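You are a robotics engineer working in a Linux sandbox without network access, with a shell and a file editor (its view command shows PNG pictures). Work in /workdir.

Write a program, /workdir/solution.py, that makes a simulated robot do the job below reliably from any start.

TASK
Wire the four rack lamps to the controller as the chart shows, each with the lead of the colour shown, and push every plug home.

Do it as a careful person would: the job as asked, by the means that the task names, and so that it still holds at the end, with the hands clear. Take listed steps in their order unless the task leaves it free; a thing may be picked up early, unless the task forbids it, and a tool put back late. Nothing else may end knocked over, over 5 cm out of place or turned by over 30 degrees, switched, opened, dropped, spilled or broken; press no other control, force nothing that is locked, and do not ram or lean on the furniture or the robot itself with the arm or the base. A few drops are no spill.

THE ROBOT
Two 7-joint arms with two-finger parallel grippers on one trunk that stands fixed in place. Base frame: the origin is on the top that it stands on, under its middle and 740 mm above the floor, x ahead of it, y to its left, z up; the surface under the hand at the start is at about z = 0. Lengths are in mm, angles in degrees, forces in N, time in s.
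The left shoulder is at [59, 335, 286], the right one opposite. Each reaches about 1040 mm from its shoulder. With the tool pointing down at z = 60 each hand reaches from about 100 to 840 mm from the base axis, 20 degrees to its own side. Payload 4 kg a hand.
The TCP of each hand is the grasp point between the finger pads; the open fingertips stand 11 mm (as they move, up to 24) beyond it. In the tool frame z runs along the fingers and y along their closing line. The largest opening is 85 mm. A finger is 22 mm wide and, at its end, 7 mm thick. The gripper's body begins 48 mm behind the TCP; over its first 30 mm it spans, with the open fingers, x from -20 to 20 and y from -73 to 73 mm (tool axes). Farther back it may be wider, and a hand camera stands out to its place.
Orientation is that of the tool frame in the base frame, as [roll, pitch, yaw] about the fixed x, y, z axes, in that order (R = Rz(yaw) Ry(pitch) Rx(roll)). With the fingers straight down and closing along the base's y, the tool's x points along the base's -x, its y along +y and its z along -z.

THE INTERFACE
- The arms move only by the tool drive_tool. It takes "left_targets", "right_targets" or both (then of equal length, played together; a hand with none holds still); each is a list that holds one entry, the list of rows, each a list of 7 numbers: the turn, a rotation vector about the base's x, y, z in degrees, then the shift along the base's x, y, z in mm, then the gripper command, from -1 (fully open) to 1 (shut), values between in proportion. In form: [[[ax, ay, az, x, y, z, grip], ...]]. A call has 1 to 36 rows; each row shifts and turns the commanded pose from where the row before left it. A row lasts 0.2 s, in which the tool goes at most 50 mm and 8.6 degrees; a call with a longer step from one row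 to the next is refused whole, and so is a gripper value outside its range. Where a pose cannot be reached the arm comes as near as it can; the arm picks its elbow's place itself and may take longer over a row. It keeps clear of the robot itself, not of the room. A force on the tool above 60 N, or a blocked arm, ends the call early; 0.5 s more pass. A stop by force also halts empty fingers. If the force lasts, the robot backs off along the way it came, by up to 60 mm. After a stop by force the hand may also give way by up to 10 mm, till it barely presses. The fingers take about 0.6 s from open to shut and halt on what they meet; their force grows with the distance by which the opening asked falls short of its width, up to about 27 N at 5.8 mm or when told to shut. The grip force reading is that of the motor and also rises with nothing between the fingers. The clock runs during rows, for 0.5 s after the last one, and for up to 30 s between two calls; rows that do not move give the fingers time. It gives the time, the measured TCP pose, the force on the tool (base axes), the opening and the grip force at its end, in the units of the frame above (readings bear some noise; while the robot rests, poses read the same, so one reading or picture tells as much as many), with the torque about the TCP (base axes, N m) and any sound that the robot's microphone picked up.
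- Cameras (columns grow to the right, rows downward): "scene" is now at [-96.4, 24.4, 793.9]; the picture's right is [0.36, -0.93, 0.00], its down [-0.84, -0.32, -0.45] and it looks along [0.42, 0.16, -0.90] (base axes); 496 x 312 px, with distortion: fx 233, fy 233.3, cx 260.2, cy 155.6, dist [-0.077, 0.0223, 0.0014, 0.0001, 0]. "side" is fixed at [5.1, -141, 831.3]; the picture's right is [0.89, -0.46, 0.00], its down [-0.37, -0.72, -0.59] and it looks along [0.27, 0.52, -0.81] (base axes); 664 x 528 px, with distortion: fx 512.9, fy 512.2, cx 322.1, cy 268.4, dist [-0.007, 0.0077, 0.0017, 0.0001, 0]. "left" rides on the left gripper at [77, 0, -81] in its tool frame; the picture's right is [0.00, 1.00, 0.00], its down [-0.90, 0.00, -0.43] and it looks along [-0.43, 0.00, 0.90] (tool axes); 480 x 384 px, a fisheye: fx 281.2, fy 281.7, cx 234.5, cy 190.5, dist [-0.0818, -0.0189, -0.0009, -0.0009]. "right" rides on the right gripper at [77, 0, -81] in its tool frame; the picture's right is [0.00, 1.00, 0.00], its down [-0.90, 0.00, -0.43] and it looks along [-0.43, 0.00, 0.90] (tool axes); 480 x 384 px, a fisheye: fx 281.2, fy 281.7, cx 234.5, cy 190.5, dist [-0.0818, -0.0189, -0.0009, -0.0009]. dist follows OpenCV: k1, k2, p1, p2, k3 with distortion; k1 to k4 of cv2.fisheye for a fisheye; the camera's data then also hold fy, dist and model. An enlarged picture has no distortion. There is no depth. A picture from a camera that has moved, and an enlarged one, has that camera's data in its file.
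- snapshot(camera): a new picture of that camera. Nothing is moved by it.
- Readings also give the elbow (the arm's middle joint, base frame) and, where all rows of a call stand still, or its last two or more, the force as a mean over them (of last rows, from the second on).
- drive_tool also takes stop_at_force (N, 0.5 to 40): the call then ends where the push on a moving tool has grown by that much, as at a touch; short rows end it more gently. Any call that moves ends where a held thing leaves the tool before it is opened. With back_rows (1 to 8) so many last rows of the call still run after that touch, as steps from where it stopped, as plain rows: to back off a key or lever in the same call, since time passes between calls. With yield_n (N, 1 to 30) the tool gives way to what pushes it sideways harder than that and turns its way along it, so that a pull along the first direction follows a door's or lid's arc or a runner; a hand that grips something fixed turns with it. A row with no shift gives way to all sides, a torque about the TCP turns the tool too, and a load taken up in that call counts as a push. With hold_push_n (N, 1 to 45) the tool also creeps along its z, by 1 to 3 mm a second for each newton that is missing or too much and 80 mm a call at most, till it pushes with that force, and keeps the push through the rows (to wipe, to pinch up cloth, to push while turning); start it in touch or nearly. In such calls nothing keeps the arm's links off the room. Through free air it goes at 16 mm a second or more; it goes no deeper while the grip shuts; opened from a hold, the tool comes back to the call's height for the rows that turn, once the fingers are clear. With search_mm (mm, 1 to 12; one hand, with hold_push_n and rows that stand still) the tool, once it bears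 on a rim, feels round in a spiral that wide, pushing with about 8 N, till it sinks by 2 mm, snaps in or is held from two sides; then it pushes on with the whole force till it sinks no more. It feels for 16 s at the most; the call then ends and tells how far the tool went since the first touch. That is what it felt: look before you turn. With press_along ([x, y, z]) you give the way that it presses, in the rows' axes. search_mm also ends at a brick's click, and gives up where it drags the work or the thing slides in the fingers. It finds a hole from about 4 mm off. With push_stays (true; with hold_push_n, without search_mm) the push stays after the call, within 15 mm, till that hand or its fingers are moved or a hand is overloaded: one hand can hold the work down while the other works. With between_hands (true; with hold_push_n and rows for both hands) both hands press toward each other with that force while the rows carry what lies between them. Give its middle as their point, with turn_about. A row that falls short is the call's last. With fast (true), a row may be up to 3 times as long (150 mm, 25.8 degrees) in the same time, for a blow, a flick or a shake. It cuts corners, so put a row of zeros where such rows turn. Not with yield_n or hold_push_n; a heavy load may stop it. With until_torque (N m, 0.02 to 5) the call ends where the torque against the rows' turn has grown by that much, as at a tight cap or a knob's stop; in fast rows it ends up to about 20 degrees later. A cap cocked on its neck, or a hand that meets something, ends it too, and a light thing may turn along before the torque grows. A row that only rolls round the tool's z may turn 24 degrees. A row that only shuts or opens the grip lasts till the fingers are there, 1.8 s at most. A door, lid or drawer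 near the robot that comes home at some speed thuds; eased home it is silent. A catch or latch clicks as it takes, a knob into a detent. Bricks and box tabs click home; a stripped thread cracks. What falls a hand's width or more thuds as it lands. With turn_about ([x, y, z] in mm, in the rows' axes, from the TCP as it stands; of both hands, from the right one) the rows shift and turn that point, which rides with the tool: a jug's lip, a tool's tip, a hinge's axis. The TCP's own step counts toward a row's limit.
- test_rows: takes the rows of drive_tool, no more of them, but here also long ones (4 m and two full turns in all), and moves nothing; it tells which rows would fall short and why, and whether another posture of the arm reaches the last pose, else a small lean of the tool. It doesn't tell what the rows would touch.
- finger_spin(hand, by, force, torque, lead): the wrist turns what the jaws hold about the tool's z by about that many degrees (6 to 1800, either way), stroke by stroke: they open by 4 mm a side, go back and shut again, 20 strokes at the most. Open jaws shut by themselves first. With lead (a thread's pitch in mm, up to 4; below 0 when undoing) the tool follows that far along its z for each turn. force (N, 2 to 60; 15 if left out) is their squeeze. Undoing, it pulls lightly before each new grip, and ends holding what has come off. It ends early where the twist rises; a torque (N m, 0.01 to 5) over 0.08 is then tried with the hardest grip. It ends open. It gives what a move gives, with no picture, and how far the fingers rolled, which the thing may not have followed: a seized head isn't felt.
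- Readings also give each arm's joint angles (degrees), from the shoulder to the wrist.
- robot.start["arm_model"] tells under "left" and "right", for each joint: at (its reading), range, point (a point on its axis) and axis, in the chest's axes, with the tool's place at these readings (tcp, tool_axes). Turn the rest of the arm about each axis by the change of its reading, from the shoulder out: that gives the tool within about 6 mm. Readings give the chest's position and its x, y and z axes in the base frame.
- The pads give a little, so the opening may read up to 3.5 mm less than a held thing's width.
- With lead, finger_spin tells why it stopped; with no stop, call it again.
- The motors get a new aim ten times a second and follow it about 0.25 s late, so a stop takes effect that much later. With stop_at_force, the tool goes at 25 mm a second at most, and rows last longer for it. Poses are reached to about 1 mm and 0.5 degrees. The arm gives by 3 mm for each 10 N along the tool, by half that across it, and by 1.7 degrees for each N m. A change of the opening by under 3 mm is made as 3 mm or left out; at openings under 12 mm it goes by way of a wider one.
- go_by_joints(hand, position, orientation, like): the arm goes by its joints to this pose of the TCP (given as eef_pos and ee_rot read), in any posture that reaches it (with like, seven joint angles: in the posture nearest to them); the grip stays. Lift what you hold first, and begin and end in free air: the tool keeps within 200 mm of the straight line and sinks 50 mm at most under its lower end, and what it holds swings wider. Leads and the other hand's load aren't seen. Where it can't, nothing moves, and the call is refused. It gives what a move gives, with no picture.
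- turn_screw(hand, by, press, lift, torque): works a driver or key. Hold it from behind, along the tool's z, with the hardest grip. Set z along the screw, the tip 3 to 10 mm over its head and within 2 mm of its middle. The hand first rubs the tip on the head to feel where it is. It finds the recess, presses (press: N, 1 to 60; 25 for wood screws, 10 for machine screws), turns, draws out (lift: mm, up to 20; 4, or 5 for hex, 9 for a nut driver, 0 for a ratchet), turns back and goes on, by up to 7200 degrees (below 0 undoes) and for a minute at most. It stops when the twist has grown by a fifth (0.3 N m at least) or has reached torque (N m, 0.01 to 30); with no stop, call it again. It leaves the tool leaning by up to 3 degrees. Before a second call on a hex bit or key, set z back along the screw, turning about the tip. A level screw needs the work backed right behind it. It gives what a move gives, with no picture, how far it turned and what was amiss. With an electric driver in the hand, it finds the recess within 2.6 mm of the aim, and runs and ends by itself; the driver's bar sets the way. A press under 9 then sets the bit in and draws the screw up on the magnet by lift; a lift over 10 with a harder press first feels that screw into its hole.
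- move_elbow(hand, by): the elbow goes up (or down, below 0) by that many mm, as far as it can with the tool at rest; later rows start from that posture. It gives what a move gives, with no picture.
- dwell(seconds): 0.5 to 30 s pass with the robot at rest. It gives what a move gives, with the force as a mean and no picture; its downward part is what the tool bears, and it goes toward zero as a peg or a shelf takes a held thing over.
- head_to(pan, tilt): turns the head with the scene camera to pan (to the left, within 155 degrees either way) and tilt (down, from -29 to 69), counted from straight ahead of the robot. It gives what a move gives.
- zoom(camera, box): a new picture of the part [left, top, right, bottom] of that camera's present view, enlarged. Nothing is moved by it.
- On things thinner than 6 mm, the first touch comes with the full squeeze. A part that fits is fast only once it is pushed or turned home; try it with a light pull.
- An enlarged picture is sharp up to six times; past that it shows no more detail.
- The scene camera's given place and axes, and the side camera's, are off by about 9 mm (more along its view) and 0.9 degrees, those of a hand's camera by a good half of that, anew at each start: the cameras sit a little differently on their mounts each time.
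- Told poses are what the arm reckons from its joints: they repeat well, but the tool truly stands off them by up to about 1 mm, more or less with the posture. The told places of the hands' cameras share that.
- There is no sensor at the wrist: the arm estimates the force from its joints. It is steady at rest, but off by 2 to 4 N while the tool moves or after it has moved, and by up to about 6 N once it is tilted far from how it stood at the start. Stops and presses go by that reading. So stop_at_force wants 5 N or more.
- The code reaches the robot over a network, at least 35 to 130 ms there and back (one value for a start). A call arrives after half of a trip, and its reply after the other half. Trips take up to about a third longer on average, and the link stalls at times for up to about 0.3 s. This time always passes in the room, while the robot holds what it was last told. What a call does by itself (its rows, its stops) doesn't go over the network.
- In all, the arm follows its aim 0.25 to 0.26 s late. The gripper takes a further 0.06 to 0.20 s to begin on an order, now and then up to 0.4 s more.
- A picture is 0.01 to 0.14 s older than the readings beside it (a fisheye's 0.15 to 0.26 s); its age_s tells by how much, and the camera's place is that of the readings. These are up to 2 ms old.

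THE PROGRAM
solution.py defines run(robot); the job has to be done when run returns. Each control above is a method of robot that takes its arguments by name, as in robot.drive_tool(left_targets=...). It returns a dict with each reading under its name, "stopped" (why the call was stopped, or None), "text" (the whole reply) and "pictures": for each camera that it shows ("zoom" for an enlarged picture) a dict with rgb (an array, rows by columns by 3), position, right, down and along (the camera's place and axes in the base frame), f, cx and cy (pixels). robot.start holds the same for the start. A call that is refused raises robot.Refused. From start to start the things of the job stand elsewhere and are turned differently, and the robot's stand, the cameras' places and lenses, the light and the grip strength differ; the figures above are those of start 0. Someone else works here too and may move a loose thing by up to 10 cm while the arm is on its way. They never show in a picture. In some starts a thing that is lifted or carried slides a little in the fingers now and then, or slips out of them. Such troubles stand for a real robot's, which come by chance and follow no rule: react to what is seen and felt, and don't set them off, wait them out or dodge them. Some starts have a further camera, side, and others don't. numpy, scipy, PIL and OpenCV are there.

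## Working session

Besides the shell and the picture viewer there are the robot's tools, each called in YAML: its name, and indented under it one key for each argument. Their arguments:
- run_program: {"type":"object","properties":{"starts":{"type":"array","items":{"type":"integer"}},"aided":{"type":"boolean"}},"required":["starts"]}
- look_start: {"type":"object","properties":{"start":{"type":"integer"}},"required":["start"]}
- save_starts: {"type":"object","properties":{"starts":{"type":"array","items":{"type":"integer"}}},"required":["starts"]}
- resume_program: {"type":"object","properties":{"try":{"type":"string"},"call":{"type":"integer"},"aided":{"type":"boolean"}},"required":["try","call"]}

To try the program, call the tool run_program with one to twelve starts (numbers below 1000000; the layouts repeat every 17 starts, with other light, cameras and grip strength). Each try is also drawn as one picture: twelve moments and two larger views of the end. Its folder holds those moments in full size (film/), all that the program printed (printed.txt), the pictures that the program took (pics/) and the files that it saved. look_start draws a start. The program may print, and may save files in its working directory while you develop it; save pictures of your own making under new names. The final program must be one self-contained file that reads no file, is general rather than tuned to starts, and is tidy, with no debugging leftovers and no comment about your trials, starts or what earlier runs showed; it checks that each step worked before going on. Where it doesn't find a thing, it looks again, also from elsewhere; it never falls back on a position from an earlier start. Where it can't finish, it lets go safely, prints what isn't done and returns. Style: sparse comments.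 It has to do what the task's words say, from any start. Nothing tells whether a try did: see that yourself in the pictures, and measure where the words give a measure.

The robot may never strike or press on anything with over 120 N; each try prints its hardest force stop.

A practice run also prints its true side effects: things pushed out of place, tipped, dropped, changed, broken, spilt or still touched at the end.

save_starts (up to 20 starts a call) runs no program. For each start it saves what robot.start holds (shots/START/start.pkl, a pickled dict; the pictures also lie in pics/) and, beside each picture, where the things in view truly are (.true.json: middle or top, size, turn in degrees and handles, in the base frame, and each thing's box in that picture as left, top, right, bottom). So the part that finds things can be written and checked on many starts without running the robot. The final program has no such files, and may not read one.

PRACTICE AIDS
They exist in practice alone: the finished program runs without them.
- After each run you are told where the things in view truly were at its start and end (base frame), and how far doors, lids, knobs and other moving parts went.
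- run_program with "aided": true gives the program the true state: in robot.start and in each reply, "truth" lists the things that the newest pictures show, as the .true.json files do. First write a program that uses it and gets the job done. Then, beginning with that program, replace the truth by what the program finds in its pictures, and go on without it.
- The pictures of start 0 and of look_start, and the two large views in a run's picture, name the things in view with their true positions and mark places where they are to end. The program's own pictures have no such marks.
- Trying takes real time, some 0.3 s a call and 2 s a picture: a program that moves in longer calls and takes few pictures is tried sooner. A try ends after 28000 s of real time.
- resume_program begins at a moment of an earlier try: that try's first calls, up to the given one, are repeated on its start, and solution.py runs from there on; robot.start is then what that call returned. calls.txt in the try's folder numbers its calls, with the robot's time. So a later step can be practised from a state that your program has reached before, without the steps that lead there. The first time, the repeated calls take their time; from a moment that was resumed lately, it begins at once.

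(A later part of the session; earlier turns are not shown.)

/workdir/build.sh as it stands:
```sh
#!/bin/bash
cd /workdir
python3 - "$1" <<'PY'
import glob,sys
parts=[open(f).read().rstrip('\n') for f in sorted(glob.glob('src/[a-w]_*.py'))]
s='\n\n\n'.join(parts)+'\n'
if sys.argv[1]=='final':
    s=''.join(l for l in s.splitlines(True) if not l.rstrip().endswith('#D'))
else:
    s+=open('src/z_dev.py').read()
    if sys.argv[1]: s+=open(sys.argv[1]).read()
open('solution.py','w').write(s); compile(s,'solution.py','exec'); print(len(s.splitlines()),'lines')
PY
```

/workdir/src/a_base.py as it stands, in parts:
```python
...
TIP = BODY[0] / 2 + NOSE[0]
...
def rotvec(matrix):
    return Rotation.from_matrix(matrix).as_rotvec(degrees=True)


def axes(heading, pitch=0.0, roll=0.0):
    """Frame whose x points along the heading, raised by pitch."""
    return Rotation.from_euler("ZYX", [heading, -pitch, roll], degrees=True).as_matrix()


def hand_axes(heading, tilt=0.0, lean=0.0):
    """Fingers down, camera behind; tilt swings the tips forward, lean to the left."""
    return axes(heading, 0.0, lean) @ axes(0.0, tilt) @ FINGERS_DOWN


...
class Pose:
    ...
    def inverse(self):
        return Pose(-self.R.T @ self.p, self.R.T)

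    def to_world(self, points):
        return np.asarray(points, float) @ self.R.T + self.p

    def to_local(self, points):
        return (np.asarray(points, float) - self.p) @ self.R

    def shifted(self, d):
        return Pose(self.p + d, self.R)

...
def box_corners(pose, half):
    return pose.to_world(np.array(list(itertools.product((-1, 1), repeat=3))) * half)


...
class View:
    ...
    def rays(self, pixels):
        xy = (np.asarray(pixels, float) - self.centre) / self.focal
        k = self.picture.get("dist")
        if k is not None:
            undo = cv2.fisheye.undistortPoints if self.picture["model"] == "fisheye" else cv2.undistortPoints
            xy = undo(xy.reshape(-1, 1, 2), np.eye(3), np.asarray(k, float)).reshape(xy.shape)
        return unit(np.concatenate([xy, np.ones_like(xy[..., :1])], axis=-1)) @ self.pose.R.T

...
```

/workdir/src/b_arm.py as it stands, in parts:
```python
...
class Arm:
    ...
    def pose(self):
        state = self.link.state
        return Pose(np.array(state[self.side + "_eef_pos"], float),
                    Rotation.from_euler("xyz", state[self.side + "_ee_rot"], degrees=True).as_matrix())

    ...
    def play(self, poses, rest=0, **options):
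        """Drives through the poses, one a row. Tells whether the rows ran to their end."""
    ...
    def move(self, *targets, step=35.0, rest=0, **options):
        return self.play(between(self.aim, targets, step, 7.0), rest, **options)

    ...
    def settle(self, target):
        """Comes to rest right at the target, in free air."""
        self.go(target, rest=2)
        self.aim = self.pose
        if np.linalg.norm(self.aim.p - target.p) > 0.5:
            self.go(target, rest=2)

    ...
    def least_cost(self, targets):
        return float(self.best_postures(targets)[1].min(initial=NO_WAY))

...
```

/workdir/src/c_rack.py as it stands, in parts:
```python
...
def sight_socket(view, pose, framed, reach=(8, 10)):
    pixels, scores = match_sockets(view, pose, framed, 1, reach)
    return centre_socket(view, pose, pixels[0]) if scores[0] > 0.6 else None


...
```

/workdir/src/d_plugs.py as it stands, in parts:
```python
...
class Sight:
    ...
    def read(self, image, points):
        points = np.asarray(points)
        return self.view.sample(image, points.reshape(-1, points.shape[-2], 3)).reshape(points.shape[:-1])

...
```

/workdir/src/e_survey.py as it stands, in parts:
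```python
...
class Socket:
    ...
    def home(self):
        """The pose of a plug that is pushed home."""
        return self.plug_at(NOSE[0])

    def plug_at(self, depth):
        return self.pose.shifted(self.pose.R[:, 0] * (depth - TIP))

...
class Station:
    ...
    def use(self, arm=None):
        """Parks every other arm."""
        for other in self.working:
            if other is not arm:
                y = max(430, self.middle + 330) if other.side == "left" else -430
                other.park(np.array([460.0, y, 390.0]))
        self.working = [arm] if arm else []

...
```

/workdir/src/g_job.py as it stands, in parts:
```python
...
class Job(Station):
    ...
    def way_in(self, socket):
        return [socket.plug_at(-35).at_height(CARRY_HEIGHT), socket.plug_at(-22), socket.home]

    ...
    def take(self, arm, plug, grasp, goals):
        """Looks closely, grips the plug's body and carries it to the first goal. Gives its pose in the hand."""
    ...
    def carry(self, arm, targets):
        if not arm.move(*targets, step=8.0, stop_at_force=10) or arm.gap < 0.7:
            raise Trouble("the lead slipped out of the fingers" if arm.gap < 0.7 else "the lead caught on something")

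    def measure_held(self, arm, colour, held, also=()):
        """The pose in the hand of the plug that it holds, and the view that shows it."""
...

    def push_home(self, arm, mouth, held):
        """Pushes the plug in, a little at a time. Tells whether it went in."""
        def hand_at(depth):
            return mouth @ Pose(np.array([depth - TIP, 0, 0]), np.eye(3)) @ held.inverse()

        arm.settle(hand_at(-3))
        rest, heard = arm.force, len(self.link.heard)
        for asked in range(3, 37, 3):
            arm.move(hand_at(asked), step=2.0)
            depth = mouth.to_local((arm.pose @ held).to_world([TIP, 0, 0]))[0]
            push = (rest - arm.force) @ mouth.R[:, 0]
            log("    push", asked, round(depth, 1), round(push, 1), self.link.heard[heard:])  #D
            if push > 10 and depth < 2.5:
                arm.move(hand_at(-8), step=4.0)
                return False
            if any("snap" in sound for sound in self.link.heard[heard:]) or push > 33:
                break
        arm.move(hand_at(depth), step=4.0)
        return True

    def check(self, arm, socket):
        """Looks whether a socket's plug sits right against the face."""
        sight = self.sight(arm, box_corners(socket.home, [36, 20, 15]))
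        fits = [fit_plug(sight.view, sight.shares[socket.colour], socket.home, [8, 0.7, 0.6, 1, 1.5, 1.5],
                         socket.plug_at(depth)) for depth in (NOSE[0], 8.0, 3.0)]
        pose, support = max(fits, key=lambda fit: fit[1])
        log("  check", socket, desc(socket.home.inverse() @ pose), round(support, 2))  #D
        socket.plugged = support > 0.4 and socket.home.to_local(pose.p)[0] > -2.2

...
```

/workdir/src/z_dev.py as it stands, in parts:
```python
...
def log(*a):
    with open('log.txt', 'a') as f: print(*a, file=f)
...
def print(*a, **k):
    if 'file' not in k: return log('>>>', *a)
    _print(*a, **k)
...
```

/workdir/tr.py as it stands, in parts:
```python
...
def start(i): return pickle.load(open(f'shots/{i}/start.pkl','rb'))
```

run_program:
  starts: [8,12]
  aided: true

```text
start 8: the program ran to its end; ended at 723 s after 552 calls; force stops 0; side effects: blue lead b is still touched; picture: runs/009_start8/film.png
truly, at the start (base frame, mm): red lead middle [258.0, -263.0, 4.0]; red plug middle [231.0, -110.0, 7.0], turned -5.0 degrees; red plug middle [269.0, -92.0, 7.0], turned 5.0 degrees; yellow lead middle [273.0, 172.0, 4.0]; yellow plug middle [184.0, 27.0, 7.0], turned 155.0 degrees; yellow plug middle [229.0, 21.0, 7.0], turned 151.0 degrees; blue lead middle [295.0, -295.0, 5.0]; blue plug middle [331.0, -134.0, 7.0], turned -22.0 degrees; blue plug middle [370.0, -150.0, 7.0], turned -15.0 degrees; green lead middle [271.0, 209.0, 5.0]; green plug middle [280.0, 39.0, 7.0], turned -175.0 degrees; green plug middle [320.0, 59.0, 7.0], turned -176.0 degrees; wiring chart middle [640.0, -23.0, 133.0], turned -88.0 degrees; thumb nut middle [453.0, -424.0, 8.0], turned 0.0 degrees
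truly, at the end (base frame, mm): red lead middle [285.0, -185.0, 4.0]; red plug middle [198.0, -61.0, 7.0], turned 18.0 degrees; red plug middle [235.0, -22.0, 7.0], turned 7.0 degrees; yellow lead middle [273.0, 172.0, 4.0]; yellow plug middle [184.0, 27.0, 7.0], turned 155.0 degrees; yellow plug middle [229.0, 21.0, 7.0], turned 151.0 degrees; blue lead middle [323.0, -145.0, 11.0]; blue plug middle [281.0, -14.0, 7.0], turned -13.0 degrees; blue plug middle [394.0, -18.0, 46.0], turned -90.0 degrees; green lead middle [271.0, 209.0, 5.0]; green plug middle [280.0, 39.0, 7.0], turned -175.0 degrees; green plug middle [320.0, 59.0, 7.0], turned -176.0 degrees; wiring chart middle [640.0, -23.0, 133.0], turned -88.0 degrees; thumb nut middle [453.0, -424.0, 8.0], turned 0.0 degrees; thumb nut middle [443.0, -481.0, 8.0], turned 0.0 degrees; steel roller middle [311.0, -465.0, 26.0], turned -90.0 degrees

start 12: the program ran to its end; ended at 816 s after 581 calls; force stops 0; side effects: green lead b is still touched; picture: runs/009_start12/film.png
truly, at the start (base frame, mm): red lead middle [171.0, -229.0, 3.0]; red plug middle [200.0, -68.0, 7.0], turned -18.0 degrees; red plug middle [240.0, -80.0, 7.0], turned -18.0 degrees; yellow lead middle [198.0, 260.0, 4.0]; yellow plug middle [207.0, 96.0, 8.0], turned -2.0 degrees; yellow plug middle [241.0, 109.0, 7.0], turned 23.0 degrees; blue lead middle [307.0, -220.0, 3.0]; blue plug middle [367.0, -67.0, 7.0], turned -29.0 degrees; blue plug middle [404.0, -88.0, 7.0], turned -28.0 degrees; green lead middle [288.0, 250.0, 3.0]; green plug middle [326.0, 89.0, 7.0], turned -167.0 degrees; green plug middle [361.0, 106.0, 7.0], turned -157.0 degrees; wiring chart middle [611.0, 6.0, 133.0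], turned -88.0 degrees; thumb nut middle [453.0, -424.0, 8.0], turned 0.0 degrees; steel roller middle [311.0, -465.0, 26.0], turned -90.0 degrees; thumb nut middle [443.0, -481.0, 8.0], turned 0.0 degrees
truly, at the end (base frame, mm): red lead middle [172.0, -229.0, 3.0]; red plug middle [200.0, -68.0, 7.0], turned -18.0 degrees; red plug middle [241.0, -79.0, 7.0], turned -16.0 degrees; yellow lead middle [198.0, 259.0, 4.0]; yellow plug middle [208.0, 96.0, 8.0], turned -2.0 degrees; yellow plug middle [236.0, 103.0, 7.0], turned 18.0 degrees; blue lead middle [250.0, -191.0, 4.0]; blue plug middle [361.0, -72.0, 7.0], turned -44.0 degrees; blue plug middle [290.0, -32.0, 7.0], turned -21.0 degrees; green lead middle [295.0, 43.0, 10.0]; green plug middle [395.0, -54.0, 7.0], turned -119.0 degrees; green plug middle [393.0, -65.0, 46.0], turned -90.0 degrees; wiring chart middle [611.0, 6.0, 133.0], turned -88.0 degrees; thumb nut middle [453.0, -424.0, 8.0], turned 0.0 degrees; thumb nut middle [443.0, -481.0, 8.0], turned 0.0 degrees; steel roller middle [311.0, -465.0, 26.0], turned -90.0 degrees
```

```bash
cd /workdir; for r in 009_start8 009_start12; do echo $r; grep -E "TRIAL|>>>" runs/$r/log.txt | sed 's/array//g; s/  */ /g' | cut -c1-175; done; grep -E "  held" runs/009_start8/log.txt | awk 'NR%4==1' | cut -c1-70
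```

```text
009_start8
TRIAL plain (0, 0, 0) no 7s 2.3:-2,0,-3 2.7:-6,1,-1 2.8:-11,2,1 2.9:-16,4,4 3.0:-21,3,4 3.2:-24,3,5 3.1:-29,4,6
TRIAL admit (0, 0, 0) SNAP 8s 2.8:-2,-1,0 3.9:-3,1,-0 5.1:-6,-2,0 7.8:-9,2,0 8.5:-11,1,5 9.2:-13,0,2 9.7:-17,0,2 13.9:-16,-0,-1
TRIAL wiggle (0, 0, 0) SNAP 11s 2.9:-2,-1,1 4.0:-3,0,-0 7.1:-4,-1,1 8.0:-5,1,1 8.4:-11,1,2 9.3:-14,2,4 13.8:-11,0,-0
TRIAL hold (0, 0, 0) SNAP 3s (([13.6, -0.1, -0.7]), ([-22., 4., 7.]), None)
TRIAL search (0, 0, 0) no 4s (([ 9.4, 0.3, -0.6]), ([-1., -1., -2.]), 'stopped in row 12 (left hand): it sank and bears again, or is held from two sides; the commanded pose is
TRIAL yield (0, 0, 0) SNAP 3s (([13.3, 0.2, -0.4]), ([-21., 2., 1.]), None)
TRIAL plain (0, 2, 0) SNAP 8s 2.6:-3,1,-3 3.9:-5,1,-4 7.1:-6,-1,-3 7.5:-9,-0,-1 8.4:-12,1,1 8.8:-16,1,2 9.3:-20,2,3 13.4:-18,1,1
TRIAL admit (0, 2, 0) SNAP 7s 2.8:1,1,-2 3.6:-4,-0,-3 7.1:-7,2,-2 7.8:-12,2,-0 8.5:-13,2,0 9.1:-15,2,2 13.3:-14,1,0
TRIAL wiggle (0, 2, 0) no 14s 2.3:0,-0,-4 4.4:-1,0,-0 7.1:-4,-1,0 7.5:-9,0,0 8.3:-12,1,3 8.4:-14,1,2 8.8:-20,3,2 9.1:-22,1,3 9.3:-26,0,1
TRIAL hold (0, 2, 0) no 3s (([ 9.2, -0.1, 0.2]), ([-22., 3., 2.]), None)
TRIAL search (0, 2, 0) no 7s (([ 8.3, -0. , -0.7]), ([-2., -0., -1.]), 'stopped in row 12 (left hand): it sank and bears again, or is held from two sides; the commanded pose i
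TRIAL yield (0, 2, 0) no 3s (([9.2, 0.1, 0.3]), ([-20., 1., 2.]), None)
TRIAL plain (0, -2, 0) SNAP 7s 2.1:-2,1,1 3.9:-4,2,3 5.3:-7,2,3 8.0:-8,1,4 9.0:-12,2,7 9.7:-16,0,8 14.2:-15,2,4
TRIAL admit (0, -2, 0) SNAP 7s 2.4:-2,2,1 4.2:-4,1,1 7.5:-4,1,2 8.2:-9,0,2 8.9:-12,1,1 9.7:-16,2,3 14.0:-13,-1,1
TRIAL wiggle (0, -2, 0) SNAP 11s 2.7:-2,2,6 4.9:-6,1,3 7.7:-5,-1,2 8.5:-7,1,3 9.0:-10,0,1 9.9:-13,1,0 13.9:-12,-0,1
TRIAL hold (0, -2, 0) no 3s (([ 2.8, -0.7, -1.3]), ([-24., 3., 7.]), None)
TRIAL search (0, -2, 0) SNAP 4s (([13.7, 0.3, -0.6]), ([-1., 1., 1.]), 'stopped in row 12 (left hand): it sank and bears again, or is held from two sides; the commanded pose i
TRIAL yield (0, -2, 0) SNAP 3s (([13.7, 0.1, -0.8]), ([-23., 0., 4.]), None)
TRIAL plain (1.5, 0, 0) SNAP 7s 2.1:-3,0,0 3.9:-6,-0,2 5.0:-9,0,1 7.7:-12,1,2 8.8:-14,-1,3 9.5:-16,0,2 13.8:-14,-1,3
TRIAL admit (1.5, 0, 0) SNAP 7s 2.0:-4,1,-2 3.5:-5,-0,-2 6.6:-8,0,-2 7.5:-10,1,-1 8.5:-14,2,2 9.2:-15,3,4 13.5:-13,-2,-0
TRIAL wiggle (1.5, 0, 0) SNAP 9s 3.5:-2,-0,-2 4.8:-5,-0,-1 7.4:-6,-1,1 8.3:-6,0,2 9.1:-11,-0,1 13.1:-10,0,2
TRIAL hold (1.5, 0, 0) SNAP 3s (([13.8, 0.2, -0.8]), ([-22., 2., 6.]), None)
TRIAL search (1.5, 0, 0) no 4s (([10.1, 0.4, -0.2]), ([-4., -1., -2.]), 'stopped in row 12 (left hand): it sank and bears again, or is held from two sides; the commanded pose 
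TRIAL yield (1.5, 0, 0) SNAP 3s (([13.8, 0.5, 0.1]), ([-22., 0., 3.]), None)
TRIAL plain (0, 0, 5) no 8s 2.3:-2,-3,1 3.9:-6,-2,-2 4.6:-11,0,1 6.9:-11,1,2 7.0:-16,3,3 7.2:-20,4,5 7.5:-24,5,7 8.6:-30,4,8
TRIAL admit (0, 0, 5) SNAP 9s 2.8:-1,-1,2 4.0:-5,-2,-0 4.6:-7,-1,2 7.0:-9,-0,3 7.2:-13,1,4 7.7:-16,1,3 8.8:-18,-0,1 9.7:-22,2,2 14.0:-22,-2,-0
TRIAL wiggle (0, 0, 5) SNAP 13s 2.6:1,-0,2 4.4:-3,0,2 5.4:-9,2,2 7.2:-9,2,1 7.6:-11,-0,2 8.5:-16,-1,2 9.2:-20,1,2 14.0:-16,2,2
TRIAL hold (0, 0, 5) no 3s (([ 8.6, -0.1, 0.1]), ([-23., 3., 8.]), None)
TRIAL search (0, 0, 5) SNAP 9s (([13.6, 0.1, -0.4]), ([-3., 2., -0.]), 'stopped in row 12 (left hand): it sank and bears again, or is held from two sides; the commanded pose i
TRIAL yield (0, 0, 5) no 3s (([ 8.7, 0.1, -0.7]), ([-22., 1., 3.]), None)
TRIAL plain (0, 0, -5) no 7s 2.5:-4,0,-1 3.1:-8,1,-2 4.2:-12,2,-1 6.4:-14,2,-1 6.4:-17,3,0 6.4:-21,3,2 6.5:-26,4,5
TRIAL admit (0, 0, -5) no 9s 2.0:-2,3,-1 3.3:-6,0,-0 4.4:-7,1,2 6.2:-8,2,-1 6.2:-13,2,-0 6.2:-18,3,1 6.2:-22,2,2 6.4:-25,0,1 6.5:-30,1,3
TRIAL wiggle (0, 0, -5) no 13s 2.8:-2,4,-1 4.3:-5,3,1 6.3:-7,-2,-1 6.5:-12,2,2 6.5:-14,1,0 6.8:-20,2,2 7.0:-24,3,3 6.8:-28,2,3
TRIAL hold (0, 0, -5) no 3s (([ 7. , -0.1, -0.8]), ([-21., 3., 7.]), None)
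TRIAL search (0, 0, -5) no 8s (([ 6.2, -0.3, -1. ]), ([-2., -1., -1.]), 'stopped in row 12 (left hand): it sank and bears again, or is held from two sides; the commanded pose 
TRIAL yield (0, 0, -5) no 3s (([ 6.6, 0.1, -0.5]), ([-22., 1., 3.]), None)
TRIAL plain (0, -3.2, 0) no 6s 0.2:-5,-0,0 0.3:-10,2,3 0.3:-15,3,4 0.4:-21,3,5 0.3:-26,4,7 0.4:-29,4,8
TRIAL admit (0, -3.2, 0) SNAP 7s 0.5:-5,0,0 0.8:-10,2,3 1.6:-14,0,3 7.5:-10,0,4 8.4:-14,-0,2 9.0:-15,1,2 13.3:-12,2,1
TRIAL wiggle (0, -3.2, 0) SNAP 10s 2.5:-4,3,4 4.3:-5,-2,0 7.2:-5,1,2 7.9:-8,2,5 8.5:-12,-1,1 12.9:-10,-2,-1
TRIAL hold (0, -3.2, 0) no 3s (([ 1.4, -0.6, -2.6]), ([-23., 6., 9.]), None)
TRIAL search (0, -3.2, 0) SNAP 6s (([12.6, 0.2, -1.4]), ([-2., -1., -1.]), 'stopped in row 12 (left hand): it sank and bears again, or is held from two sides; the commanded po
TRIAL yield (0, -3.2, 0) SNAP 3s (([13.7, 0.2, -0.5]), ([-21., 1., 5.]), None)
009_start12
TRIAL plain (0, 0, 0) SNAP 9s 2.6:1,0,-2 3.7:-2,0,-2 5.3:-5,1,0 7.7:-7,2,0 8.5:-9,3,2 9.4:-14,3,3 9.8:-16,3,4 14.1:-15,3,4
TRIAL admit (0, 0, 0) SNAP 9s 2.7:0,1,-1 4.1:-3,2,1 5.3:-6,2,2 7.8:-7,1,0 9.1:-9,1,2 9.5:-12,1,2 9.9:-15,0,0 14.1:-13,-0,-1
TRIAL wiggle (0, 0, 0) SNAP 11s 3.4:-1,-1,2 4.6:-4,0,0 7.4:-3,0,0 8.1:-7,1,1 9.0:-10,1,2 9.7:-14,1,3 13.9:-11,0,1
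TRIAL hold (0, 0, 0) SNAP 3s (([14.1, -0.1, -0.4]), ([-22., 5., 6.]), None)
TRIAL search (0, 0, 0) no 4s (([10. , -0. , -0.5]), ([ 0., -0., -0.]), 'stopped in row 12 (left hand): it sank and bears again, or is held from two sides; the commanded pose i
TRIAL yield (0, 0, 0) SNAP 3s (([14. , -0.2, -0.6]), ([-22., 2., 3.]), None)
TRIAL plain (0, 2, 0) no 10s 1.6:-3,2,-2 4.3:-4,0,-2 4.8:-8,1,-1 7.4:-8,-0,0 7.6:-12,0,2 8.1:-16,1,3 8.5:-19,2,4 8.7:-24,3,5 8.9:-27,4,6
TRIAL admit (0, 2, 0) no 10s 2.3:-1,0,-3 4.1:-4,2,-0 4.8:-6,2,-1 7.1:-8,2,0 7.1:-12,4,4 7.2:-16,2,2 7.5:-18,1,1 7.6:-22,2,2 7.9:-26,2,3
TRIAL wiggle (0, 2, 0) no 15s 2.7:0,-1,-2 4.1:-3,0,0 6.9:-4,-1,0 7.0:-8,0,1 7.2:-13,1,3 7.3:-17,1,2 7.4:-20,2,2 7.7:-23,1,0 8.2:-28,2,2
TRIAL hold (0, 2, 0) no 3s (([ 7.3, -0.2, 1.2]), ([-21., 5., 5.]), None)
TRIAL search (0, 2, 0) no 18s (([ 7.6, 0.4, -0.1]), ([-12., -2., -1.]), None)
TRIAL yield (0, 2, 0) no 3s (([8.1, 0.2, 0.5]), ([-21., 2., 1.]), None)
TRIAL plain (0, -2, 0) no 8s 1.2:-4,1,0 1.5:-9,3,3 1.6:-14,4,4 1.5:-18,4,5 1.7:-22,5,7 1.8:-26,6,8 2.7:-30,7,9
TRIAL admit (0, -2, 0) no 11s 2.2:-3,-0,4 2.9:-7,1,3 7.1:-4,1,2 7.5:-8,2,3 8.0:-11,0,2 8.4:-15,1,3 8.5:-20,2,3 8.9:-22,1,1 9.4:-26,1,3 9.6:-28,2,2
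TRIAL wiggle (0, -2, 0) no 16s 2.5:-1,1,4 5.1:-2,0,3 7.5:-3,-0,4 7.9:-6,0,3 8.4:-10,1,3 8.6:-12,0,2 8.6:-16,1,2 9.0:-20,0,3 9.5:-23,1,2 9.8:-27,2,1
TRIAL hold (0, -2, 0) no 3s (([ 3. , -0.5, -1.7]), ([-23., 5., 10.]), None)
TRIAL search (0, -2, 0) SNAP 4s (([14.2, 0.1, -1.2]), ([-0., 1., 0.]), 'stopped in row 12 (left hand): it sank and bears again, or is held from two sides; the commanded pose i
TRIAL yield (0, -2, 0) SNAP 3s (([14.4, 0.2, -0.7]), ([-22., 2., 5.]), None)
TRIAL plain (1.5, 0, 0) SNAP 9s 2.4:-2,-1,-0 4.2:-4,-0,-2 5.3:-6,-1,-1 7.9:-7,-0,-1 8.7:-11,0,-0 9.3:-14,1,2 9.7:-17,1,2 14.1:-17,0,1
TRIAL admit (1.5, 0, 0) SNAP 9s 2.2:-2,-0,-0 3.6:-3,-0,-1 5.6:-5,-0,0 8.1:-7,1,-1 8.8:-9,2,1 9.7:-13,2,2 10.6:-16,1,2 14.4:-14,-1,1
TRIAL wiggle (1.5, 0, 0) SNAP 15s 3.3:1,-2,-1 4.4:-2,-1,0 7.8:-2,-0,-0 9.0:-6,1,2 9.4:-10,2,4 9.6:-13,0,3 9.9:-16,0,2 10.3:-20,1,1 14.6:-19,1,-0
TRIAL hold (1.5, 0, 0) SNAP 3s (([14.5, 0.2, -0.3]), ([-21., 2., 5.]), None)
TRIAL search (1.5, 0, 0) no 4s (([10. , 0.1, -0.8]), ([-1., -1., 1.]), 'stopped in row 12 (left hand): it sank and bears again, or is held from two sides; the commanded pose i
TRIAL yield (1.5, 0, 0) SNAP 3s (([14.3, -0.1, -0.6]), ([-23., 2., 4.]), None)
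TRIAL plain (0, 0, 5) no 11s 2.9:0,-1,-1 4.3:-3,-1,1 5.1:-6,-1,2 7.6:-7,-1,2 7.7:-11,0,4 8.2:-16,1,5 8.7:-19,2,6 9.4:-23,4,7 9.9:-26,4,8 10.4:-30,4,9
TRIAL admit (0, 0, 5) SNAP 9s 2.7:-1,0,-0 4.1:-3,1,2 5.2:-6,1,2 7.8:-8,1,1 8.2:-11,1,2 8.9:-14,1,3 9.8:-18,1,2 14.3:-14,-1,0
TRIAL wiggle (0, 0, 5) SNAP 13s 3.6:-0,0,1 4.6:-4,0,1 7.2:-3,-0,0 7.6:-8,0,2 8.5:-11,0,2 9.1:-14,2,3 9.9:-17,2,2 14.2:-14,1,-1
TRIAL hold (0, 0, 5) no 3s (([ 9. , -0.3, -0.5]), ([-20., 3., 5.]), None)
TRIAL search (0, 0, 5) SNAP 4s (([14.7, -0.1, -0.1]), ([-0., -1., 0.]), 'stopped in row 12 (left hand): it sank and bears again, or is held from two sides; the commanded pose 
TRIAL yield (0, 0, 5) no 3s (([ 9.3, -0.2, -0.5]), ([-20., 2., 0.]), None)
TRIAL plain (0, 0, -5) no 10s 2.8:-1,-1,0 3.7:-5,-1,-0 4.7:-6,-1,-0 5.1:-10,-0,1 7.6:-12,1,3 7.6:-16,2,4 7.6:-20,2,5 7.6:-24,3,6 7.7:-29,4,7
TRIAL admit (0, 0, -5) no 10s 3.0:-1,0,0 3.9:-4,2,1 5.3:-7,3,1 5.9:-10,3,3 5.9:-13,1,2 7.4:-14,0,-0 7.5:-18,1,1 7.6:-23,2,3 7.8:-26,1,2
TRIAL wiggle (0, 0, -5) no 16s 3.1:-0,-2,0 4.5:-3,-1,0 5.3:-7,2,3 6.0:-8,1,0 7.5:-9,1,2 7.6:-13,1,2 7.7:-17,1,1 7.7:-22,2,2 7.7:-26,1,2 7.9:-29,1,3
TRIAL hold (0, 0, -5) no 3s (([ 7.6, 0. , -0.8]), ([-23., 5., 5.]), None)
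TRIAL search (0, 0, -5) no 18s (([ 7.6, 0.2, -2.5]), ([-1., 0., 0.]), 'stopped in row 12 (left hand): it sank and bears again, or is held from two sides; the commanded pose is
TRIAL yield (0, 0, -5) no 3s (([ 7.7, -0. , -1.2]), ([-21., 2., 3.]), None)
TRIAL plain (0, -3.2, 0) no 8s 2.0:-3,1,1 2.3:-7,2,2 2.4:-10,1,4 2.5:-15,4,6 2.4:-19,5,7 2.4:-24,6,8 2.6:-28,7,9
TRIAL admit (0, -3.2, 0) SNAP 9s 2.3:-3,-1,0 3.0:-7,0,3 5.9:-8,1,2 8.6:-7,1,1 9.0:-11,2,2 9.8:-13,1,2 10.5:-17,2,2 14.7:-15,0,2
TRIAL wiggle (0, -3.2, 0) SNAP 11s 3.2:-3,2,4 4.9:-4,0,2 8.1:-4,0,-1 8.7:-9,1,2 9.7:-12,0,-0 10.2:-15,2,2 14.5:-12,1,1
TRIAL hold (0, -3.2, 0) SNAP 3s (([14.3, -0.2, -1.6]), ([-23., 5., 9.]), None)
TRIAL search (0, -3.2, 0) SNAP 4s (([14.2, 0.1, -1.8]), ([-2., 0., 0.]), 'stopped in row 12 (left hand): it sank and bears again, or is held from two sides; the commanded pose
TRIAL yield (0, -3.2, 0) SNAP 3s (([14.7, -0. , -2.7]), ([-19., 1., 3.]), None)
  held [-0.2 -0.2 -0.3 -0.  -0.6  0. ] 0.97 gap 15.6
  held [ 0.4  0.5  0.2  0.2 -2.  -0. ] 0.9 gap 14.8
  held [ 0.1  0.5 -0.2  0.1 -0.5 -0. ] 0.88 gap 14.8
  held [ 0.3  0.5 -0.6  0.2  2.1  0. ] 0.89 gap 14.8
  held [ 0.2  0.2 -0.6  0.2  1.7 -0. ] 0.9 gap 14.8
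  held [-0.2  0.1 -0.4  0.1 -0.5 -0. ] 0.88 gap 14.8
  held [-0.4  0.7 -0.5  0.1 -0.1 -0. ] 0.89 gap 14.8
  held [-0.   0.1 -0.5  0.2  0.9 -0. ] 0.89 gap 14.8
  held [-0.8  0.4 -0.6  0.1 -1.4 -0. ] 0.89 gap 14.8
  held [-0.6  0.5 -0.5  0.  -1.8 -0. ] 0.88 gap 14.8
  held [-1.1  0.2 -0.7  0.1 -1.8 -0. ] 0.89 gap 14.8
```

```bash
cd /workdir && python - <<'EOF'
s=open('src/g_job.py').read()
old=s[s.index('    def push_home'):s.index('    def check(self')]
new='''    def push_home(self, arm, mouth, held):
        """Works the plug in with a gentle wiggle, giving way to side forces. Tells whether it snapped home."""
        def hand_at(depth, aside=(0, 0), rock=(0, 0)):
            pivot = mouth @ Pose(np.r_[depth - 3, aside], axes(*rock))
            return pivot @ Pose(np.array([3 - TIP, 0, 0]), np.eye(3)) @ held.inverse()

        arm.settle(hand_at(-3))
        rest, heard = arm.force, len(self.link.heard)
        asked, aside, stalls, depth, snapped = 3.0, np.zeros(2), 0, -3.0, False
        circle = np.array([(1, 0), (0, 1), (-1, 0), (0, -1), (0, 0)])
        while stalls < 6 and not snapped:
            shake = 1.5 + 0.4 * stalls if depth < 4 else 0.7
            rock = np.array([1.5 + 0.3 * stalls, 3.0 + 1.2 * stalls]) * (depth > 4)
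            arm.play([hand_at(asked, aside + shake * c, rock * c) for c in circle for _ in range(1 + (stalls > 0))])
            force = (arm.force - rest) @ mouth.R
            depth = mouth.to_local((arm.pose @ held).to_world([TIP, 0, 0]))[0]
            snapped = any("snap" in sound for sound in self.link.heard[heard:])
            wanted = 8 if depth < 2.5 else 19 + 1.5 * stalls
            stalls += -force[0] > wanted - 3
            asked += np.clip((wanted + force[0]) / 1.4, -4, 4)
            aside = np.clip(aside + 0.3 * force[1:], -5, 5)
            log("    push", round(depth, 1), force.round(0), stalls, snapped)  #D
            if asked > 38:
                break
        arm.move(hand_at(depth + 2, aside / 2), step=4.0)
        return snapped

'''
s=s.replace(old,new)
open('src/g_job.py','w').write(s)
EOF
cat > x6.py <<'EOF'

def _exp(self, arm, plug, grasp, socket):
    goals = self.way_in(socket)
    held = self.take(arm, plug, grasp, goals)
    held0 = held
    self.carry(arm, [goals[1] @ held.inverse()])
    X = socket.pose.R[:, 0]
    def trial(dy, dz, dp, dh):
        arm.settle(socket.plug_at(-10) @ held0.inverse())
        held, view = self.measure_held(arm, socket.colour, held0, [box_corners(socket.pose, [0, 16, 14])])
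        mouth, pixel = socket.pose, sight_socket(view, socket.pose, socket.framed, (3, 3))
        if pixel is not None:
            ray = view.rays(pixel)
            mouth = Pose(view.pose.p + ray * ((mouth.p - view.pose.p) @ ray), mouth.R)
        t0 = self.link.state['clock']
        log('TRIAL', (dy, dz, dp, dh))
        ok = self.push_home(arm, mouth @ Pose(np.array([0, dy, dz]), axes(dh, dp)), held)
        log('RESULT', ok, '%.0fs' % (self.link.state['clock'] - t0))
        arm.move(arm.aim.shifted(-X * 28), step=4.0)
    for off in [(0, 0, 0,0), (0, 2, 0,0), (0, -2, 0,0), (1.5, 0, 0,0), (0, 0, 5,0), (0, 0, -5,0), (0,0,0,3),(0,0,0,-3),(0, -3.2, 0,0),(0,3.2,0,0),(3,0,0,0),(0,0,9,0),(0,0,-9,0),(0,2,-5,2),(-1,-2,5,0),(0,0,0,0),(0,5,0,0),(0,-5,0,0),(0,0,0,0)]:
        trial(*off)
    raise SystemExit
Job.plug_in = _exp
_run = run
def run(robot):
    try: _run(robot)
    except SystemExit: pass
EOF
./build.sh x6.py
cat > pu.py <<'EOF'
import sys,re
for run in sys.argv[1:]:
    out=''
    for l in open(f'runs/{run}/log.txt'):
        if l.startswith('  held'): h=re.sub(' +',' ',l[7:].split(']')[0])+']'
        if l.startswith('PLUG IN'): print(l.split('[')[0])
        if l.startswith('TRIAL'): out=l.strip()[6:]+' '+h+' '
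        if l.startswith('    push'):
            a=re.findall(r'-?[\d.]+',l); out+=f' {a[0]}:{-float(a[1]):.0f}'
        if l.startswith(('RESULT','>>>')): print(out,l.strip()); out=''
EOF
```

```text
1593 lines
```

run_program:
  starts: [4,12]
  aided: true

```text
start 4: the program ran to its end; ended at 559 s after 365 calls; force stops 0; side effects: green lead b is still touched; picture: runs/010_start4/film.png
truly, at the start (base frame, mm): red lead middle [140.0, -95.0, 3.0]; red plug middle [179.0, 65.0, 7.0], turned -21.0 degrees; red plug middle [219.0, 50.0, 7.0], turned -21.0 degrees; yellow lead middle [261.0, 356.0, 3.0]; yellow plug middle [238.0, 194.0, 7.0], turned 179.0 degrees; yellow plug middle [280.0, 194.0, 7.0], turned 179.0 degrees; blue lead middle [348.0, -208.0, 3.0]; blue plug middle [370.0, -49.0, 7.0], turned -7.0 degrees; blue plug middle [411.0, -54.0, 7.0], turned -7.0 degrees; green lead middle [337.0, 344.0, 3.0]; green plug middle [330.0, 180.0, 7.0], turned -175.0 degrees; green plug middle [372.0, 184.0, 7.0], turned -175.0 degrees; wiring chart middle [603.0, 95.0, 133.0], turned -90.0 degrees
truly, at the end (base frame, mm): red lead middle [138.0, -94.0, 3.0]; red plug middle [179.0, 65.0, 7.0], turned -21.0 degrees; red plug middle [219.0, 50.0, 7.0], turned -21.0 degrees; yellow lead middle [260.0, 356.0, 3.0]; yellow plug middle [238.0, 194.0, 7.0], turned 179.0 degrees; yellow plug middle [280.0, 194.0, 7.0], turned -179.0 degrees; blue lead middle [214.0, -155.0, 3.0]; blue plug middle [326.0, -44.0, 7.0], turned -47.0 degrees; blue plug middle [345.0, -50.0, 7.0], turned -46.0 degrees; green lead middle [312.0, 143.0, 10.0]; green plug middle [345.0, -6.0, 7.0], turned -157.0 degrees; green plug middle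 [381.0, 32.0, 46.0], turned -90.0 degrees; wiring chart middle [603.0, 95.0, 133.0], turned -90.0 degrees; thumb nut middle [453.0, -324.0, 8.0], turned 0.0 degrees; steel roller middle [311.0, -365.0, 26.0], turned -90.0 degrees; thumb nut middle [443.0, -381.0, 8.0], turned 0.0 degrees

start 12: the program crashed; ended at 468 s after 319 calls; force stops 0; side effects: blue lead a is still touched; red lead is still touched; picture: runs/010_start12/film.png
truly, at the start (base frame, mm): red lead middle [171.0, -229.0, 3.0]; red plug middle [200.0, -68.0, 7.0], turned -18.0 degrees; red plug middle [240.0, -80.0, 7.0], turned -18.0 degrees; yellow lead middle [198.0, 260.0, 4.0]; yellow plug middle [207.0, 96.0, 8.0], turned -2.0 degrees; yellow plug middle [241.0, 109.0, 7.0], turned 23.0 degrees; blue lead middle [307.0, -220.0, 3.0]; blue plug middle [367.0, -67.0, 7.0], turned -29.0 degrees; blue plug middle [404.0, -88.0, 7.0], turned -28.0 degrees; green lead middle [288.0, 250.0, 3.0]; green plug middle [326.0, 89.0, 7.0], turned -167.0 degrees; green plug middle [361.0, 106.0, 7.0], turned -157.0 degrees; wiring chart middle [611.0, 6.0, 133.0], turned -88.0 degrees; thumb nut middle [453.0, -424.0, 8.0], turned 0.0 degrees; steel roller middle [311.0, -465.0, 26.0], turned -90.0 degrees; thumb nut middle [443.0, -481.0, 8.0], turned 0.0 degrees
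truly, at the end (base frame, mm): red lead middle [149.0, -214.0, 3.0]; red plug middle [200.0, -69.0, 7.0], turned -33.0 degrees; red plug middle [222.0, -62.0, 7.0], turned -31.0 degrees; yellow lead middle [198.0, 260.0, 4.0]; yellow plug middle [207.0, 96.0, 8.0], turned -2.0 degrees; yellow plug middle [241.0, 109.0, 7.0], turned 23.0 degrees; blue lead middle [239.0, -57.0, 15.0]; blue plug middle [398.0, -19.0, 46.0], turned -90.0 degrees; blue plug middle [394.0, -67.0, 7.0], turned -99.0 degrees; green lead middle [288.0, 250.0, 3.0]; green plug middle [326.0, 89.0, 7.0], turned -167.0 degrees; green plug middle [361.0, 106.0, 7.0], turned -157.0 degrees; wiring chart middle [611.0, 6.0, 133.0], turned -88.0 degrees; thumb nut middle [453.0, -424.0, 8.0], turned 0.0 degrees; thumb nut middle [443.0, -481.0, 8.0], turned 0.0 degrees; steel roller middle [311.0, -465.0, 26.0], turned -90.0 degrees
Traceback (most recent call last):
  File "solution.py", line 1592, in run
    try: _run(robot)
         ~~~~^^^^^^^
  File "solution.py", line 1522, in run
    job.wire()
    ~~~~~~~~^^
  File "solution.py", line 1198, in wire
    self.work_on_next_lead()
    ~~~~~~~~~~~~~~~~~~~~~~^^
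  File "solution.py", line 1258, in work_on_next_lead
    return self.plug_in(arm, plug, grasp, socket)
           ~~~~~~~~~~~~^^^^^^^^^^^^^^^^^^^^^^^^^^
  File "solution.py", line 1587, in _exp
    trial(*off)
    ~~~~~^^^^^^
  File "solution.py", line 1583, in trial
    ok = self.push_home(arm, mouth @ Pose(np.array([0, dy, dz]), axes(dh, dp)), held)
  File "solution.py", line 1485, in push_home
    arm.play([hand_at(asked, aside + shake * c, rock * c) for c in circle for _ in range(1 + (stalls > 0))])
    ~~~~~~~~^^^^^^^^^^^^^^^^^^^^^^^^^^^^^^^^^^^^^^^^^^^^^^^^^^^^^^^^^^^^^^^^^^^^^^^^^^^^^^^^^^^^^^^^^^^^^^^^
  File "solution.py", line 331, in play
    reply = self.link.call("drive_tool", **{self.side + "_targets": [rows]}, **options)
  File "solution.py", line 1543, in _dev_call
    r = _call(self, name, **a)
  File "solution.py", line 461, in call
    reply = getattr(self.robot, name)(**arguments)
Refused: row 3 steps farther than a row can; nothing moved
```

```bash
cd /workdir && python pu.py 010_start4 010_start12 | cut -c1-200
```

```text
 >>> Trying again: the lead slipped out of the fingers.
(0, 0, 0, 0) [-0.3 0.5 -0.2 -0. -0.2 -0. ]  3.0:-0 3.2:4 3.2:10 3.2:16 3.6:19 8.9:12 13.6:11 RESULT True 17s
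(0, 2, 0, 0) [-0.5 0.1 -0.3 0. 0.1 -0. ]  2.8:1 4.8:4 8.0:6 9.2:10 13.6:7 RESULT True 11s
(0, -2, 0, 0) [-0.3 0.2 -0.4 0. 0.6 0. ]  2.8:2 4.8:5 8.4:5 9.4:10 13.9:8 RESULT True 10s
(1.5, 0, 0, 0) [-0.6 -0. -0.4 0.1 0.1 0. ]  2.9:3 4.5:5 8.1:4 9.6:9 13.4:7 RESULT True 11s
(0, 0, 5, 0) [-0.5 0.3 -0.2 0.1 -0.1 0. ]  2.6:1 4.0:6 7.4:6 8.7:10 9.8:13 13.5:12 RESULT True 13s
(0, 0, -5, 0) [-0.5 0.1 -0.5 0.1 1. 0. ]  2.9:2 4.9:5 7.3:7 8.3:12 9.2:16 13.6:14 RESULT True 13s
(0, 0, 0, 3) [-0.9 0.4 -0.5 0. -0.5 -0. ]  2.3:1 4.4:6 8.2:4 9.0:9 13.2:10 RESULT True 11s
(0, 0, 0, -3) [-0.6 0.4 -0.3 0. -0.6 0. ]  2.7:0 4.7:4 8.3:5 9.5:7 13.2:8 RESULT True 11s
(0, -3.2, 0, 0) [-0.4 -0.2 -0.2 0.1 -0.4 -0. ]  3.0:4 5.1:8 8.5:4 9.5:11 14.1:9 RESULT True 12s
(0, 3.2, 0, 0) [-0.7 0. -0.4 0. -0.7 0. ]  2.5:1 4.5:4 8.5:5 9.7:11 13.9:8 RESULT True 11s
(3, 0, 0, 0) [-0.2 0.2 -0.1 0.1 -0.5 -0. ]  0.9:4 0.9:8 1.0:8 1.0:8 1.0:7 1.0:8 0.9:8 RESULT False 20s
(0, 0, 9, 0) [-0.8 0.5 -0.4 0.1 -0.5 -0. ]  2.6:1 3.7:6 4.3:10 6.6:11 6.9:18 9.9:15 14.5:13 RESULT True 17s
(0, 0, -9, 0) [-0.9 0.5 -1. 0.1 3.3 0. ]  2.9:2 3.9:7 4.8:12 6.3:15 6.7:19 7.6:15 9.1:19 14.8:13 RESULT True 18s
(0, 2, -5, 2) [-1.6 -0.1 -0.3 -0. -1.6 0. ]  2.8:1 4.9:4 7.9:5 8.5:12 9.4:16 11.6:16 14.1:16 RESULT True 16s
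(-1, -2, 5, 0) [-2. 0.1 -0.1 -0.1 -2.7 0. ]  3.0:2 4.4:7 7.2:6 7.4:10 8.2:15 9.1:17 14.3:11 RESULT True 16s
(0, 0, 0, 0) [-2.5 -0.1 -0.6 0. -1.9 0. ]  3.3:0 5.1:4 8.8:5 9.8:11 14.4:7 RESULT True 11s
(0, 5, 0, 0) [-2.2 0.4 -0.4 0. -2.2 0. ]  1.2:3 1.3:8 1.2:6 1.2:9 1.3:9 1.2:7 1.5:9 RESULT False 20s
(0, -5, 0, 0) [-2.3 0.4 -0.4 -0. -2.2 0. ]  1.2:3 1.2:8 1.2:8 1.2:7 1.3:8 5.3:6 9.1:3 10.2:8 16.4:6 RESULT True 24s
(0, 0, 0, 0) [-4.3 0.2 -0.8 -0.1 -2.3 0. ]  2.7:0 5.1:5 8.7:4 9.9:10 14.5:8 RESULT True 11s
 >>> Trying again: the green plug cannot be gripped as it lies.
(0, 0, 0, 0) [ 0.3 0. -0. 0. -0.3 -0. ]  3.4:-0 5.5:4 8.9:5 10.1:9 14.6:9 RESULT True 12s
(0, 2, 0, 0) [ 0.3 0.2 0. -0. -0.3 -0. ]  2.3:1 5.1:3 9.1:6 10.3:11 14.3:12 RESULT True 12s
(0, -2, 0, 0) [ 0.3 0.1 -0.2 -0. 0.6 -0. ]  3.5:2 5.6:6 9.1:4 10.5:7 14.6:10 RESULT True 12s
(1.5, 0, 0, 0) [ 0.2 0.1 -0. -0. -0.1 -0. ]  3.1:0 5.0:2 8.9:2 10.1:8 14.4:8 RESULT True 10s
(0, 0, 5, 0) [ 0.5 0.1 0. -0. 0.1 -0. ]  3.3:1 5.3:4 9.0:5 9.7:10 14.5:8 RESULT True 10s
(0, 0, -5, 0) [ 0.4 0.1 -0.3 -0. 1.1 -0. ]  3.4:0 5.3:3 8.0:7 8.6:12 9.6:17 14.6:8 RESULT True 13s
(0, 0, 0, 3) [-0. 0.1 0.1 -0. -1.5 -0. ]  3.1:0 5.3:5 8.9:6 9.9:10 14.3:8 RESULT True 12s
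(0, 0, 0, -3) [-0.1 -0. -0.1 -0. -0.9 -0. ]  2.6:-0 5.2:3 8.6:5 10.2:10 12.1:12 14.3:14 RESULT True 14s
(0, -3.2, 0, 0) [-0.4 0.2 -0.1 0.1 -1.4 -0. ]  2.7:1 4.9:3 8.7:4 9.7:6 14.1:7 RESULT True 11s
(0, 3.2, 0, 0) [-0.3 -0.1 0.1 -0. -2.4 -0. ]  2.4:1 4.9:4 8.5:4 9.9:9 14.3:9 RESULT True 12s
(3, 0, 0, 0) [-0.2 0.1 0.1 0. -1.6 -0. ]  1.7:3 1.6:8 1.6:7 1.5:9 4.6:2 8.9:3 10.7:6 15.1:5 RESULT True 22s
(0, 0, 9, 0) [-0.8 -0.1 -0.1 0.1 -1.7 -0. ]  3.2:1 4.6:5 7.6:6 8.3:11 10.0:15 14.7:11 RESULT True 14s
(0, 0, -9, 0) [-0.8 -0.1 -0.8 0. 1.1 -0. ]  3.4:1 4.9:4 6.1:9 7.6:14 8.4:17 10.2:17 16.0:13 RESULT True 16s
(0, 2, -5, 2) [-2.2 -0.1 -0. 0.1 -4.8 -0. ]  2.6:3 5.1:2 8.3:6 8.9:12 10.1:14 15.0:12 RESULT True 14s
(-1, -2, 5, 0) [-2.3 -0. 0.2 0.1 -5.6 -0. ]  2.3:0 5.1:4 8.4:5 9.0:11 10.4:13 15.2:11 RESULT True 13s
(0, 0, 0, 0) [-2.6 0.3 0. 0.1 -5.3 -0. ]  3.3:-0 5.3:4 9.5:2 10.6:8 15.0:9 RESULT True 10s
```

```bash
cd /workdir && grep -c pop runs/008_start8/log.txt; grep -B1 pop runs/008_*/log.txt | cut -c1-260 | head; grep -B5 "grip gap 0.0" runs/008_start12/log.txt | cut -c1-200; grep -B6 -A3 "slipped out" runs/010_start4/log.txt | cut -c1-260
cat > x7.py <<'EOF'

def run(robot):
    job = Job(robot)
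    job.middle = 5
    job.use()
    out = []
    for arm in job.arms:
        sgn = 1 if arm.side == 'left' else -1
        other = [a for a in job.arms if a is not arm][0]
        for y in (150, 50, -50, -150, -250, -350):
            for heading in (0, 90, 180, -90):
                arm.travel([Pose(np.array([330., sgn * y, 200]), hand_axes(heading))]) if arm.least_cost([Pose(np.array([330., sgn * y, 200]), hand_axes(heading))]) < 500 else None
                for tilt, z in ((0, 25), (12, 25), (0, 190)):
                    poses = [Pose(np.array([x, sgn * y, z], float), hand_axes(heading, tilt)) for x in range(330, -1, -12)]
                    rows, prev = [], arm.aim
                    for p in poses:
                        rows.append([*map(float, rotvec(p.R @ prev.R.T)), *map(float, p.p - prev.p), -1.0]); prev = p
                    try:
                        r = robot.test_rows(**{arm.side + '_targets': [rows]})
                    except robot.Refused as e:
                        log('REF', e); continue
                    out.append(dict(side=arm.side, y=sgn * y, heading=heading, tilt=tilt, z=z, q=arm.joints, other=other.joints, aim=(arm.aim.p, arm.aim.R), text=r['text']))
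        job.working = [arm]; job.use()
    _pk.dump((out, {k: v for k, v in robot.start.items() if k != 'pictures'}), open('probe.pkl', 'wb'))
_r = run
def run(robot):
    import traceback
    global Trouble
    _t = Arm.travel
    def travel(self, t):
        try: _t(self, t)
        except Trouble as e: log('>>>', e)
    Arm.travel = travel
    _r(robot)
EOF
./build.sh x7.py
```

```text
0
      #119 dr l t=186 [294.4, 16.7, 55.9] [180, 0, 156] F [-0.3, 0.1, -0.4] g 20.0 q [32, 38, -30, 116, -147, -35, -61] 
      #120 dr l t=188 [294.4, 16.7, 56.8] [-180, 0, 156] F [0.4, -0.6, 0.2] g 20.0 q [31, 38, -31, 115, -148, -36, -60] 
      #121 dr l t=189 [293.6, 16.8, 40.5] [-180, 0, 156] F [-0.1, -0.9, 0.9] g 20.0 q [32, 40, -29, 116, -146, -33, -61] 
      #122 dr l t=190 [295.0, 15.9, 27.7] [-180, 0, 156] F [1.4, -1.2, 8.3] g 20.0 q [34, 41, -27, 116, -144, -31, -63] 
      #123 dr l t=192 [295.7, 18.1, 27.6] [180, 0, 156] F [1.0, 1.7, 7.8] g 0.0 q [34, 41, -27, 116, -144, -31, -63] 
  grip gap 0.0 32.7
      #84 dr r t=152 [358.7, 198.8, 60.1] [166, 11, 92] F [0.1, 2.1, -0.3] g 24.1 q [61, 59, -19, 63, 36, 70, 6] 
      #85 dr r t=153 [362.1, 195.6, 44.6] [166, 11, 92] F [-0.1, 0.5, 0.6] g 24.1 q [61, 60, -19, 64, 36, 68, 6] 
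      #86 dr r t=155 [366.6, 192.4, 30.2] [166, 11, 92] F [-0.4, 1.3, 1.1] g 24.1 q [60, 61, -18, 65, 37, 66, 5] 
      #87 dr r t=156 [366.5, 192.8, 31.3] [166, 11, 92] F [-0.7, 0.8, 3.2] g 16.0 q [60, 61, -18, 65, 37, 66, 6] 
  grip gap 16.0 42.9
      #88 dr r t=158 [361.5, 193.9, 72.9] [172, 6, 94] F [-1.1, 0.8, -0.6] g 0.0 q [54, 56, -23, 65, 32, 67, 12] !! ['stopped in row 7 (right hand): the held thing left the tool; the commanded pose is now the measured one']
>>> Trying again: the lead slipped out of the fingers.
      #89 dr r t=160 [361.5, 194.3, 73.3] [172, 6, 94] F [-1.8, 1.2, -0.5] g 30.0 q [54, 56, -23, 65, 32, 67, 12] 
      #90 dr r t=161 [355.8, 197.5, 190.1] [172, 6, 94] F [-1.5, -0.5, -1.5] g 30.0 q [55, 50, -25, 56, 28, 81, 16] 
      #91 zoom scene (312, 496) 562
1600 lines
```

run_program:
  starts: [8]
  aided: true

```text
start 8: the program ran to its end; ended at 295 s after 207 calls; force stops 0; side effects: none; picture: runs/011_start8/film.png
truly, at the start (base frame, mm): red lead middle [258.0, -263.0, 4.0]; red plug middle [231.0, -110.0, 7.0], turned -5.0 degrees; red plug middle [269.0, -92.0, 7.0], turned 5.0 degrees; yellow lead middle [273.0, 172.0, 4.0]; yellow plug middle [184.0, 27.0, 7.0], turned 155.0 degrees; yellow plug middle [229.0, 21.0, 7.0], turned 151.0 degrees; blue lead middle [295.0, -295.0, 5.0]; blue plug middle [331.0, -134.0, 7.0], turned -22.0 degrees; blue plug middle [370.0, -150.0, 7.0], turned -15.0 degrees; green lead middle [271.0, 209.0, 5.0]; green plug middle [280.0, 39.0, 7.0], turned -175.0 degrees; green plug middle [320.0, 59.0, 7.0], turned -176.0 degrees; wiring chart middle [640.0, -23.0, 133.0], turned -88.0 degrees; thumb nut middle [453.0, -424.0, 8.0], turned 0.0 degrees
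truly, at the end (base frame, mm): red lead middle [258.0, -263.0, 4.0]; red plug middle [231.0, -110.0, 7.0], turned -5.0 degrees; red plug middle [269.0, -92.0, 7.0], turned 5.0 degrees; yellow lead middle [273.0, 172.0, 4.0]; yellow plug middle [184.0, 27.0, 7.0], turned 155.0 degrees; yellow plug middle [229.0, 21.0, 7.0], turned 151.0 degrees; blue lead middle [295.0, -295.0, 5.0]; blue plug middle [331.0, -134.0, 7.0], turned -22.0 degrees; blue plug middle [370.0, -150.0, 7.0], turned -15.0 degrees; green lead middle [271.0, 209.0, 5.0]; green plug middle [280.0, 39.0, 7.0], turned -175.0 degrees; green plug middle [320.0, 59.0, 7.0], turned -176.0 degrees; thumb nut middle [453.0, -424.0, 8.0], turned 0.0 degrees; thumb nut middle [443.0, -481.0, 8.0], turned 0.0 degrees; steel roller middle [311.0, -465.0, 26.0], turned -90.0 degrees; thumb nut middle [453.0, -538.0, 8.0], turned 0.0 degrees
```

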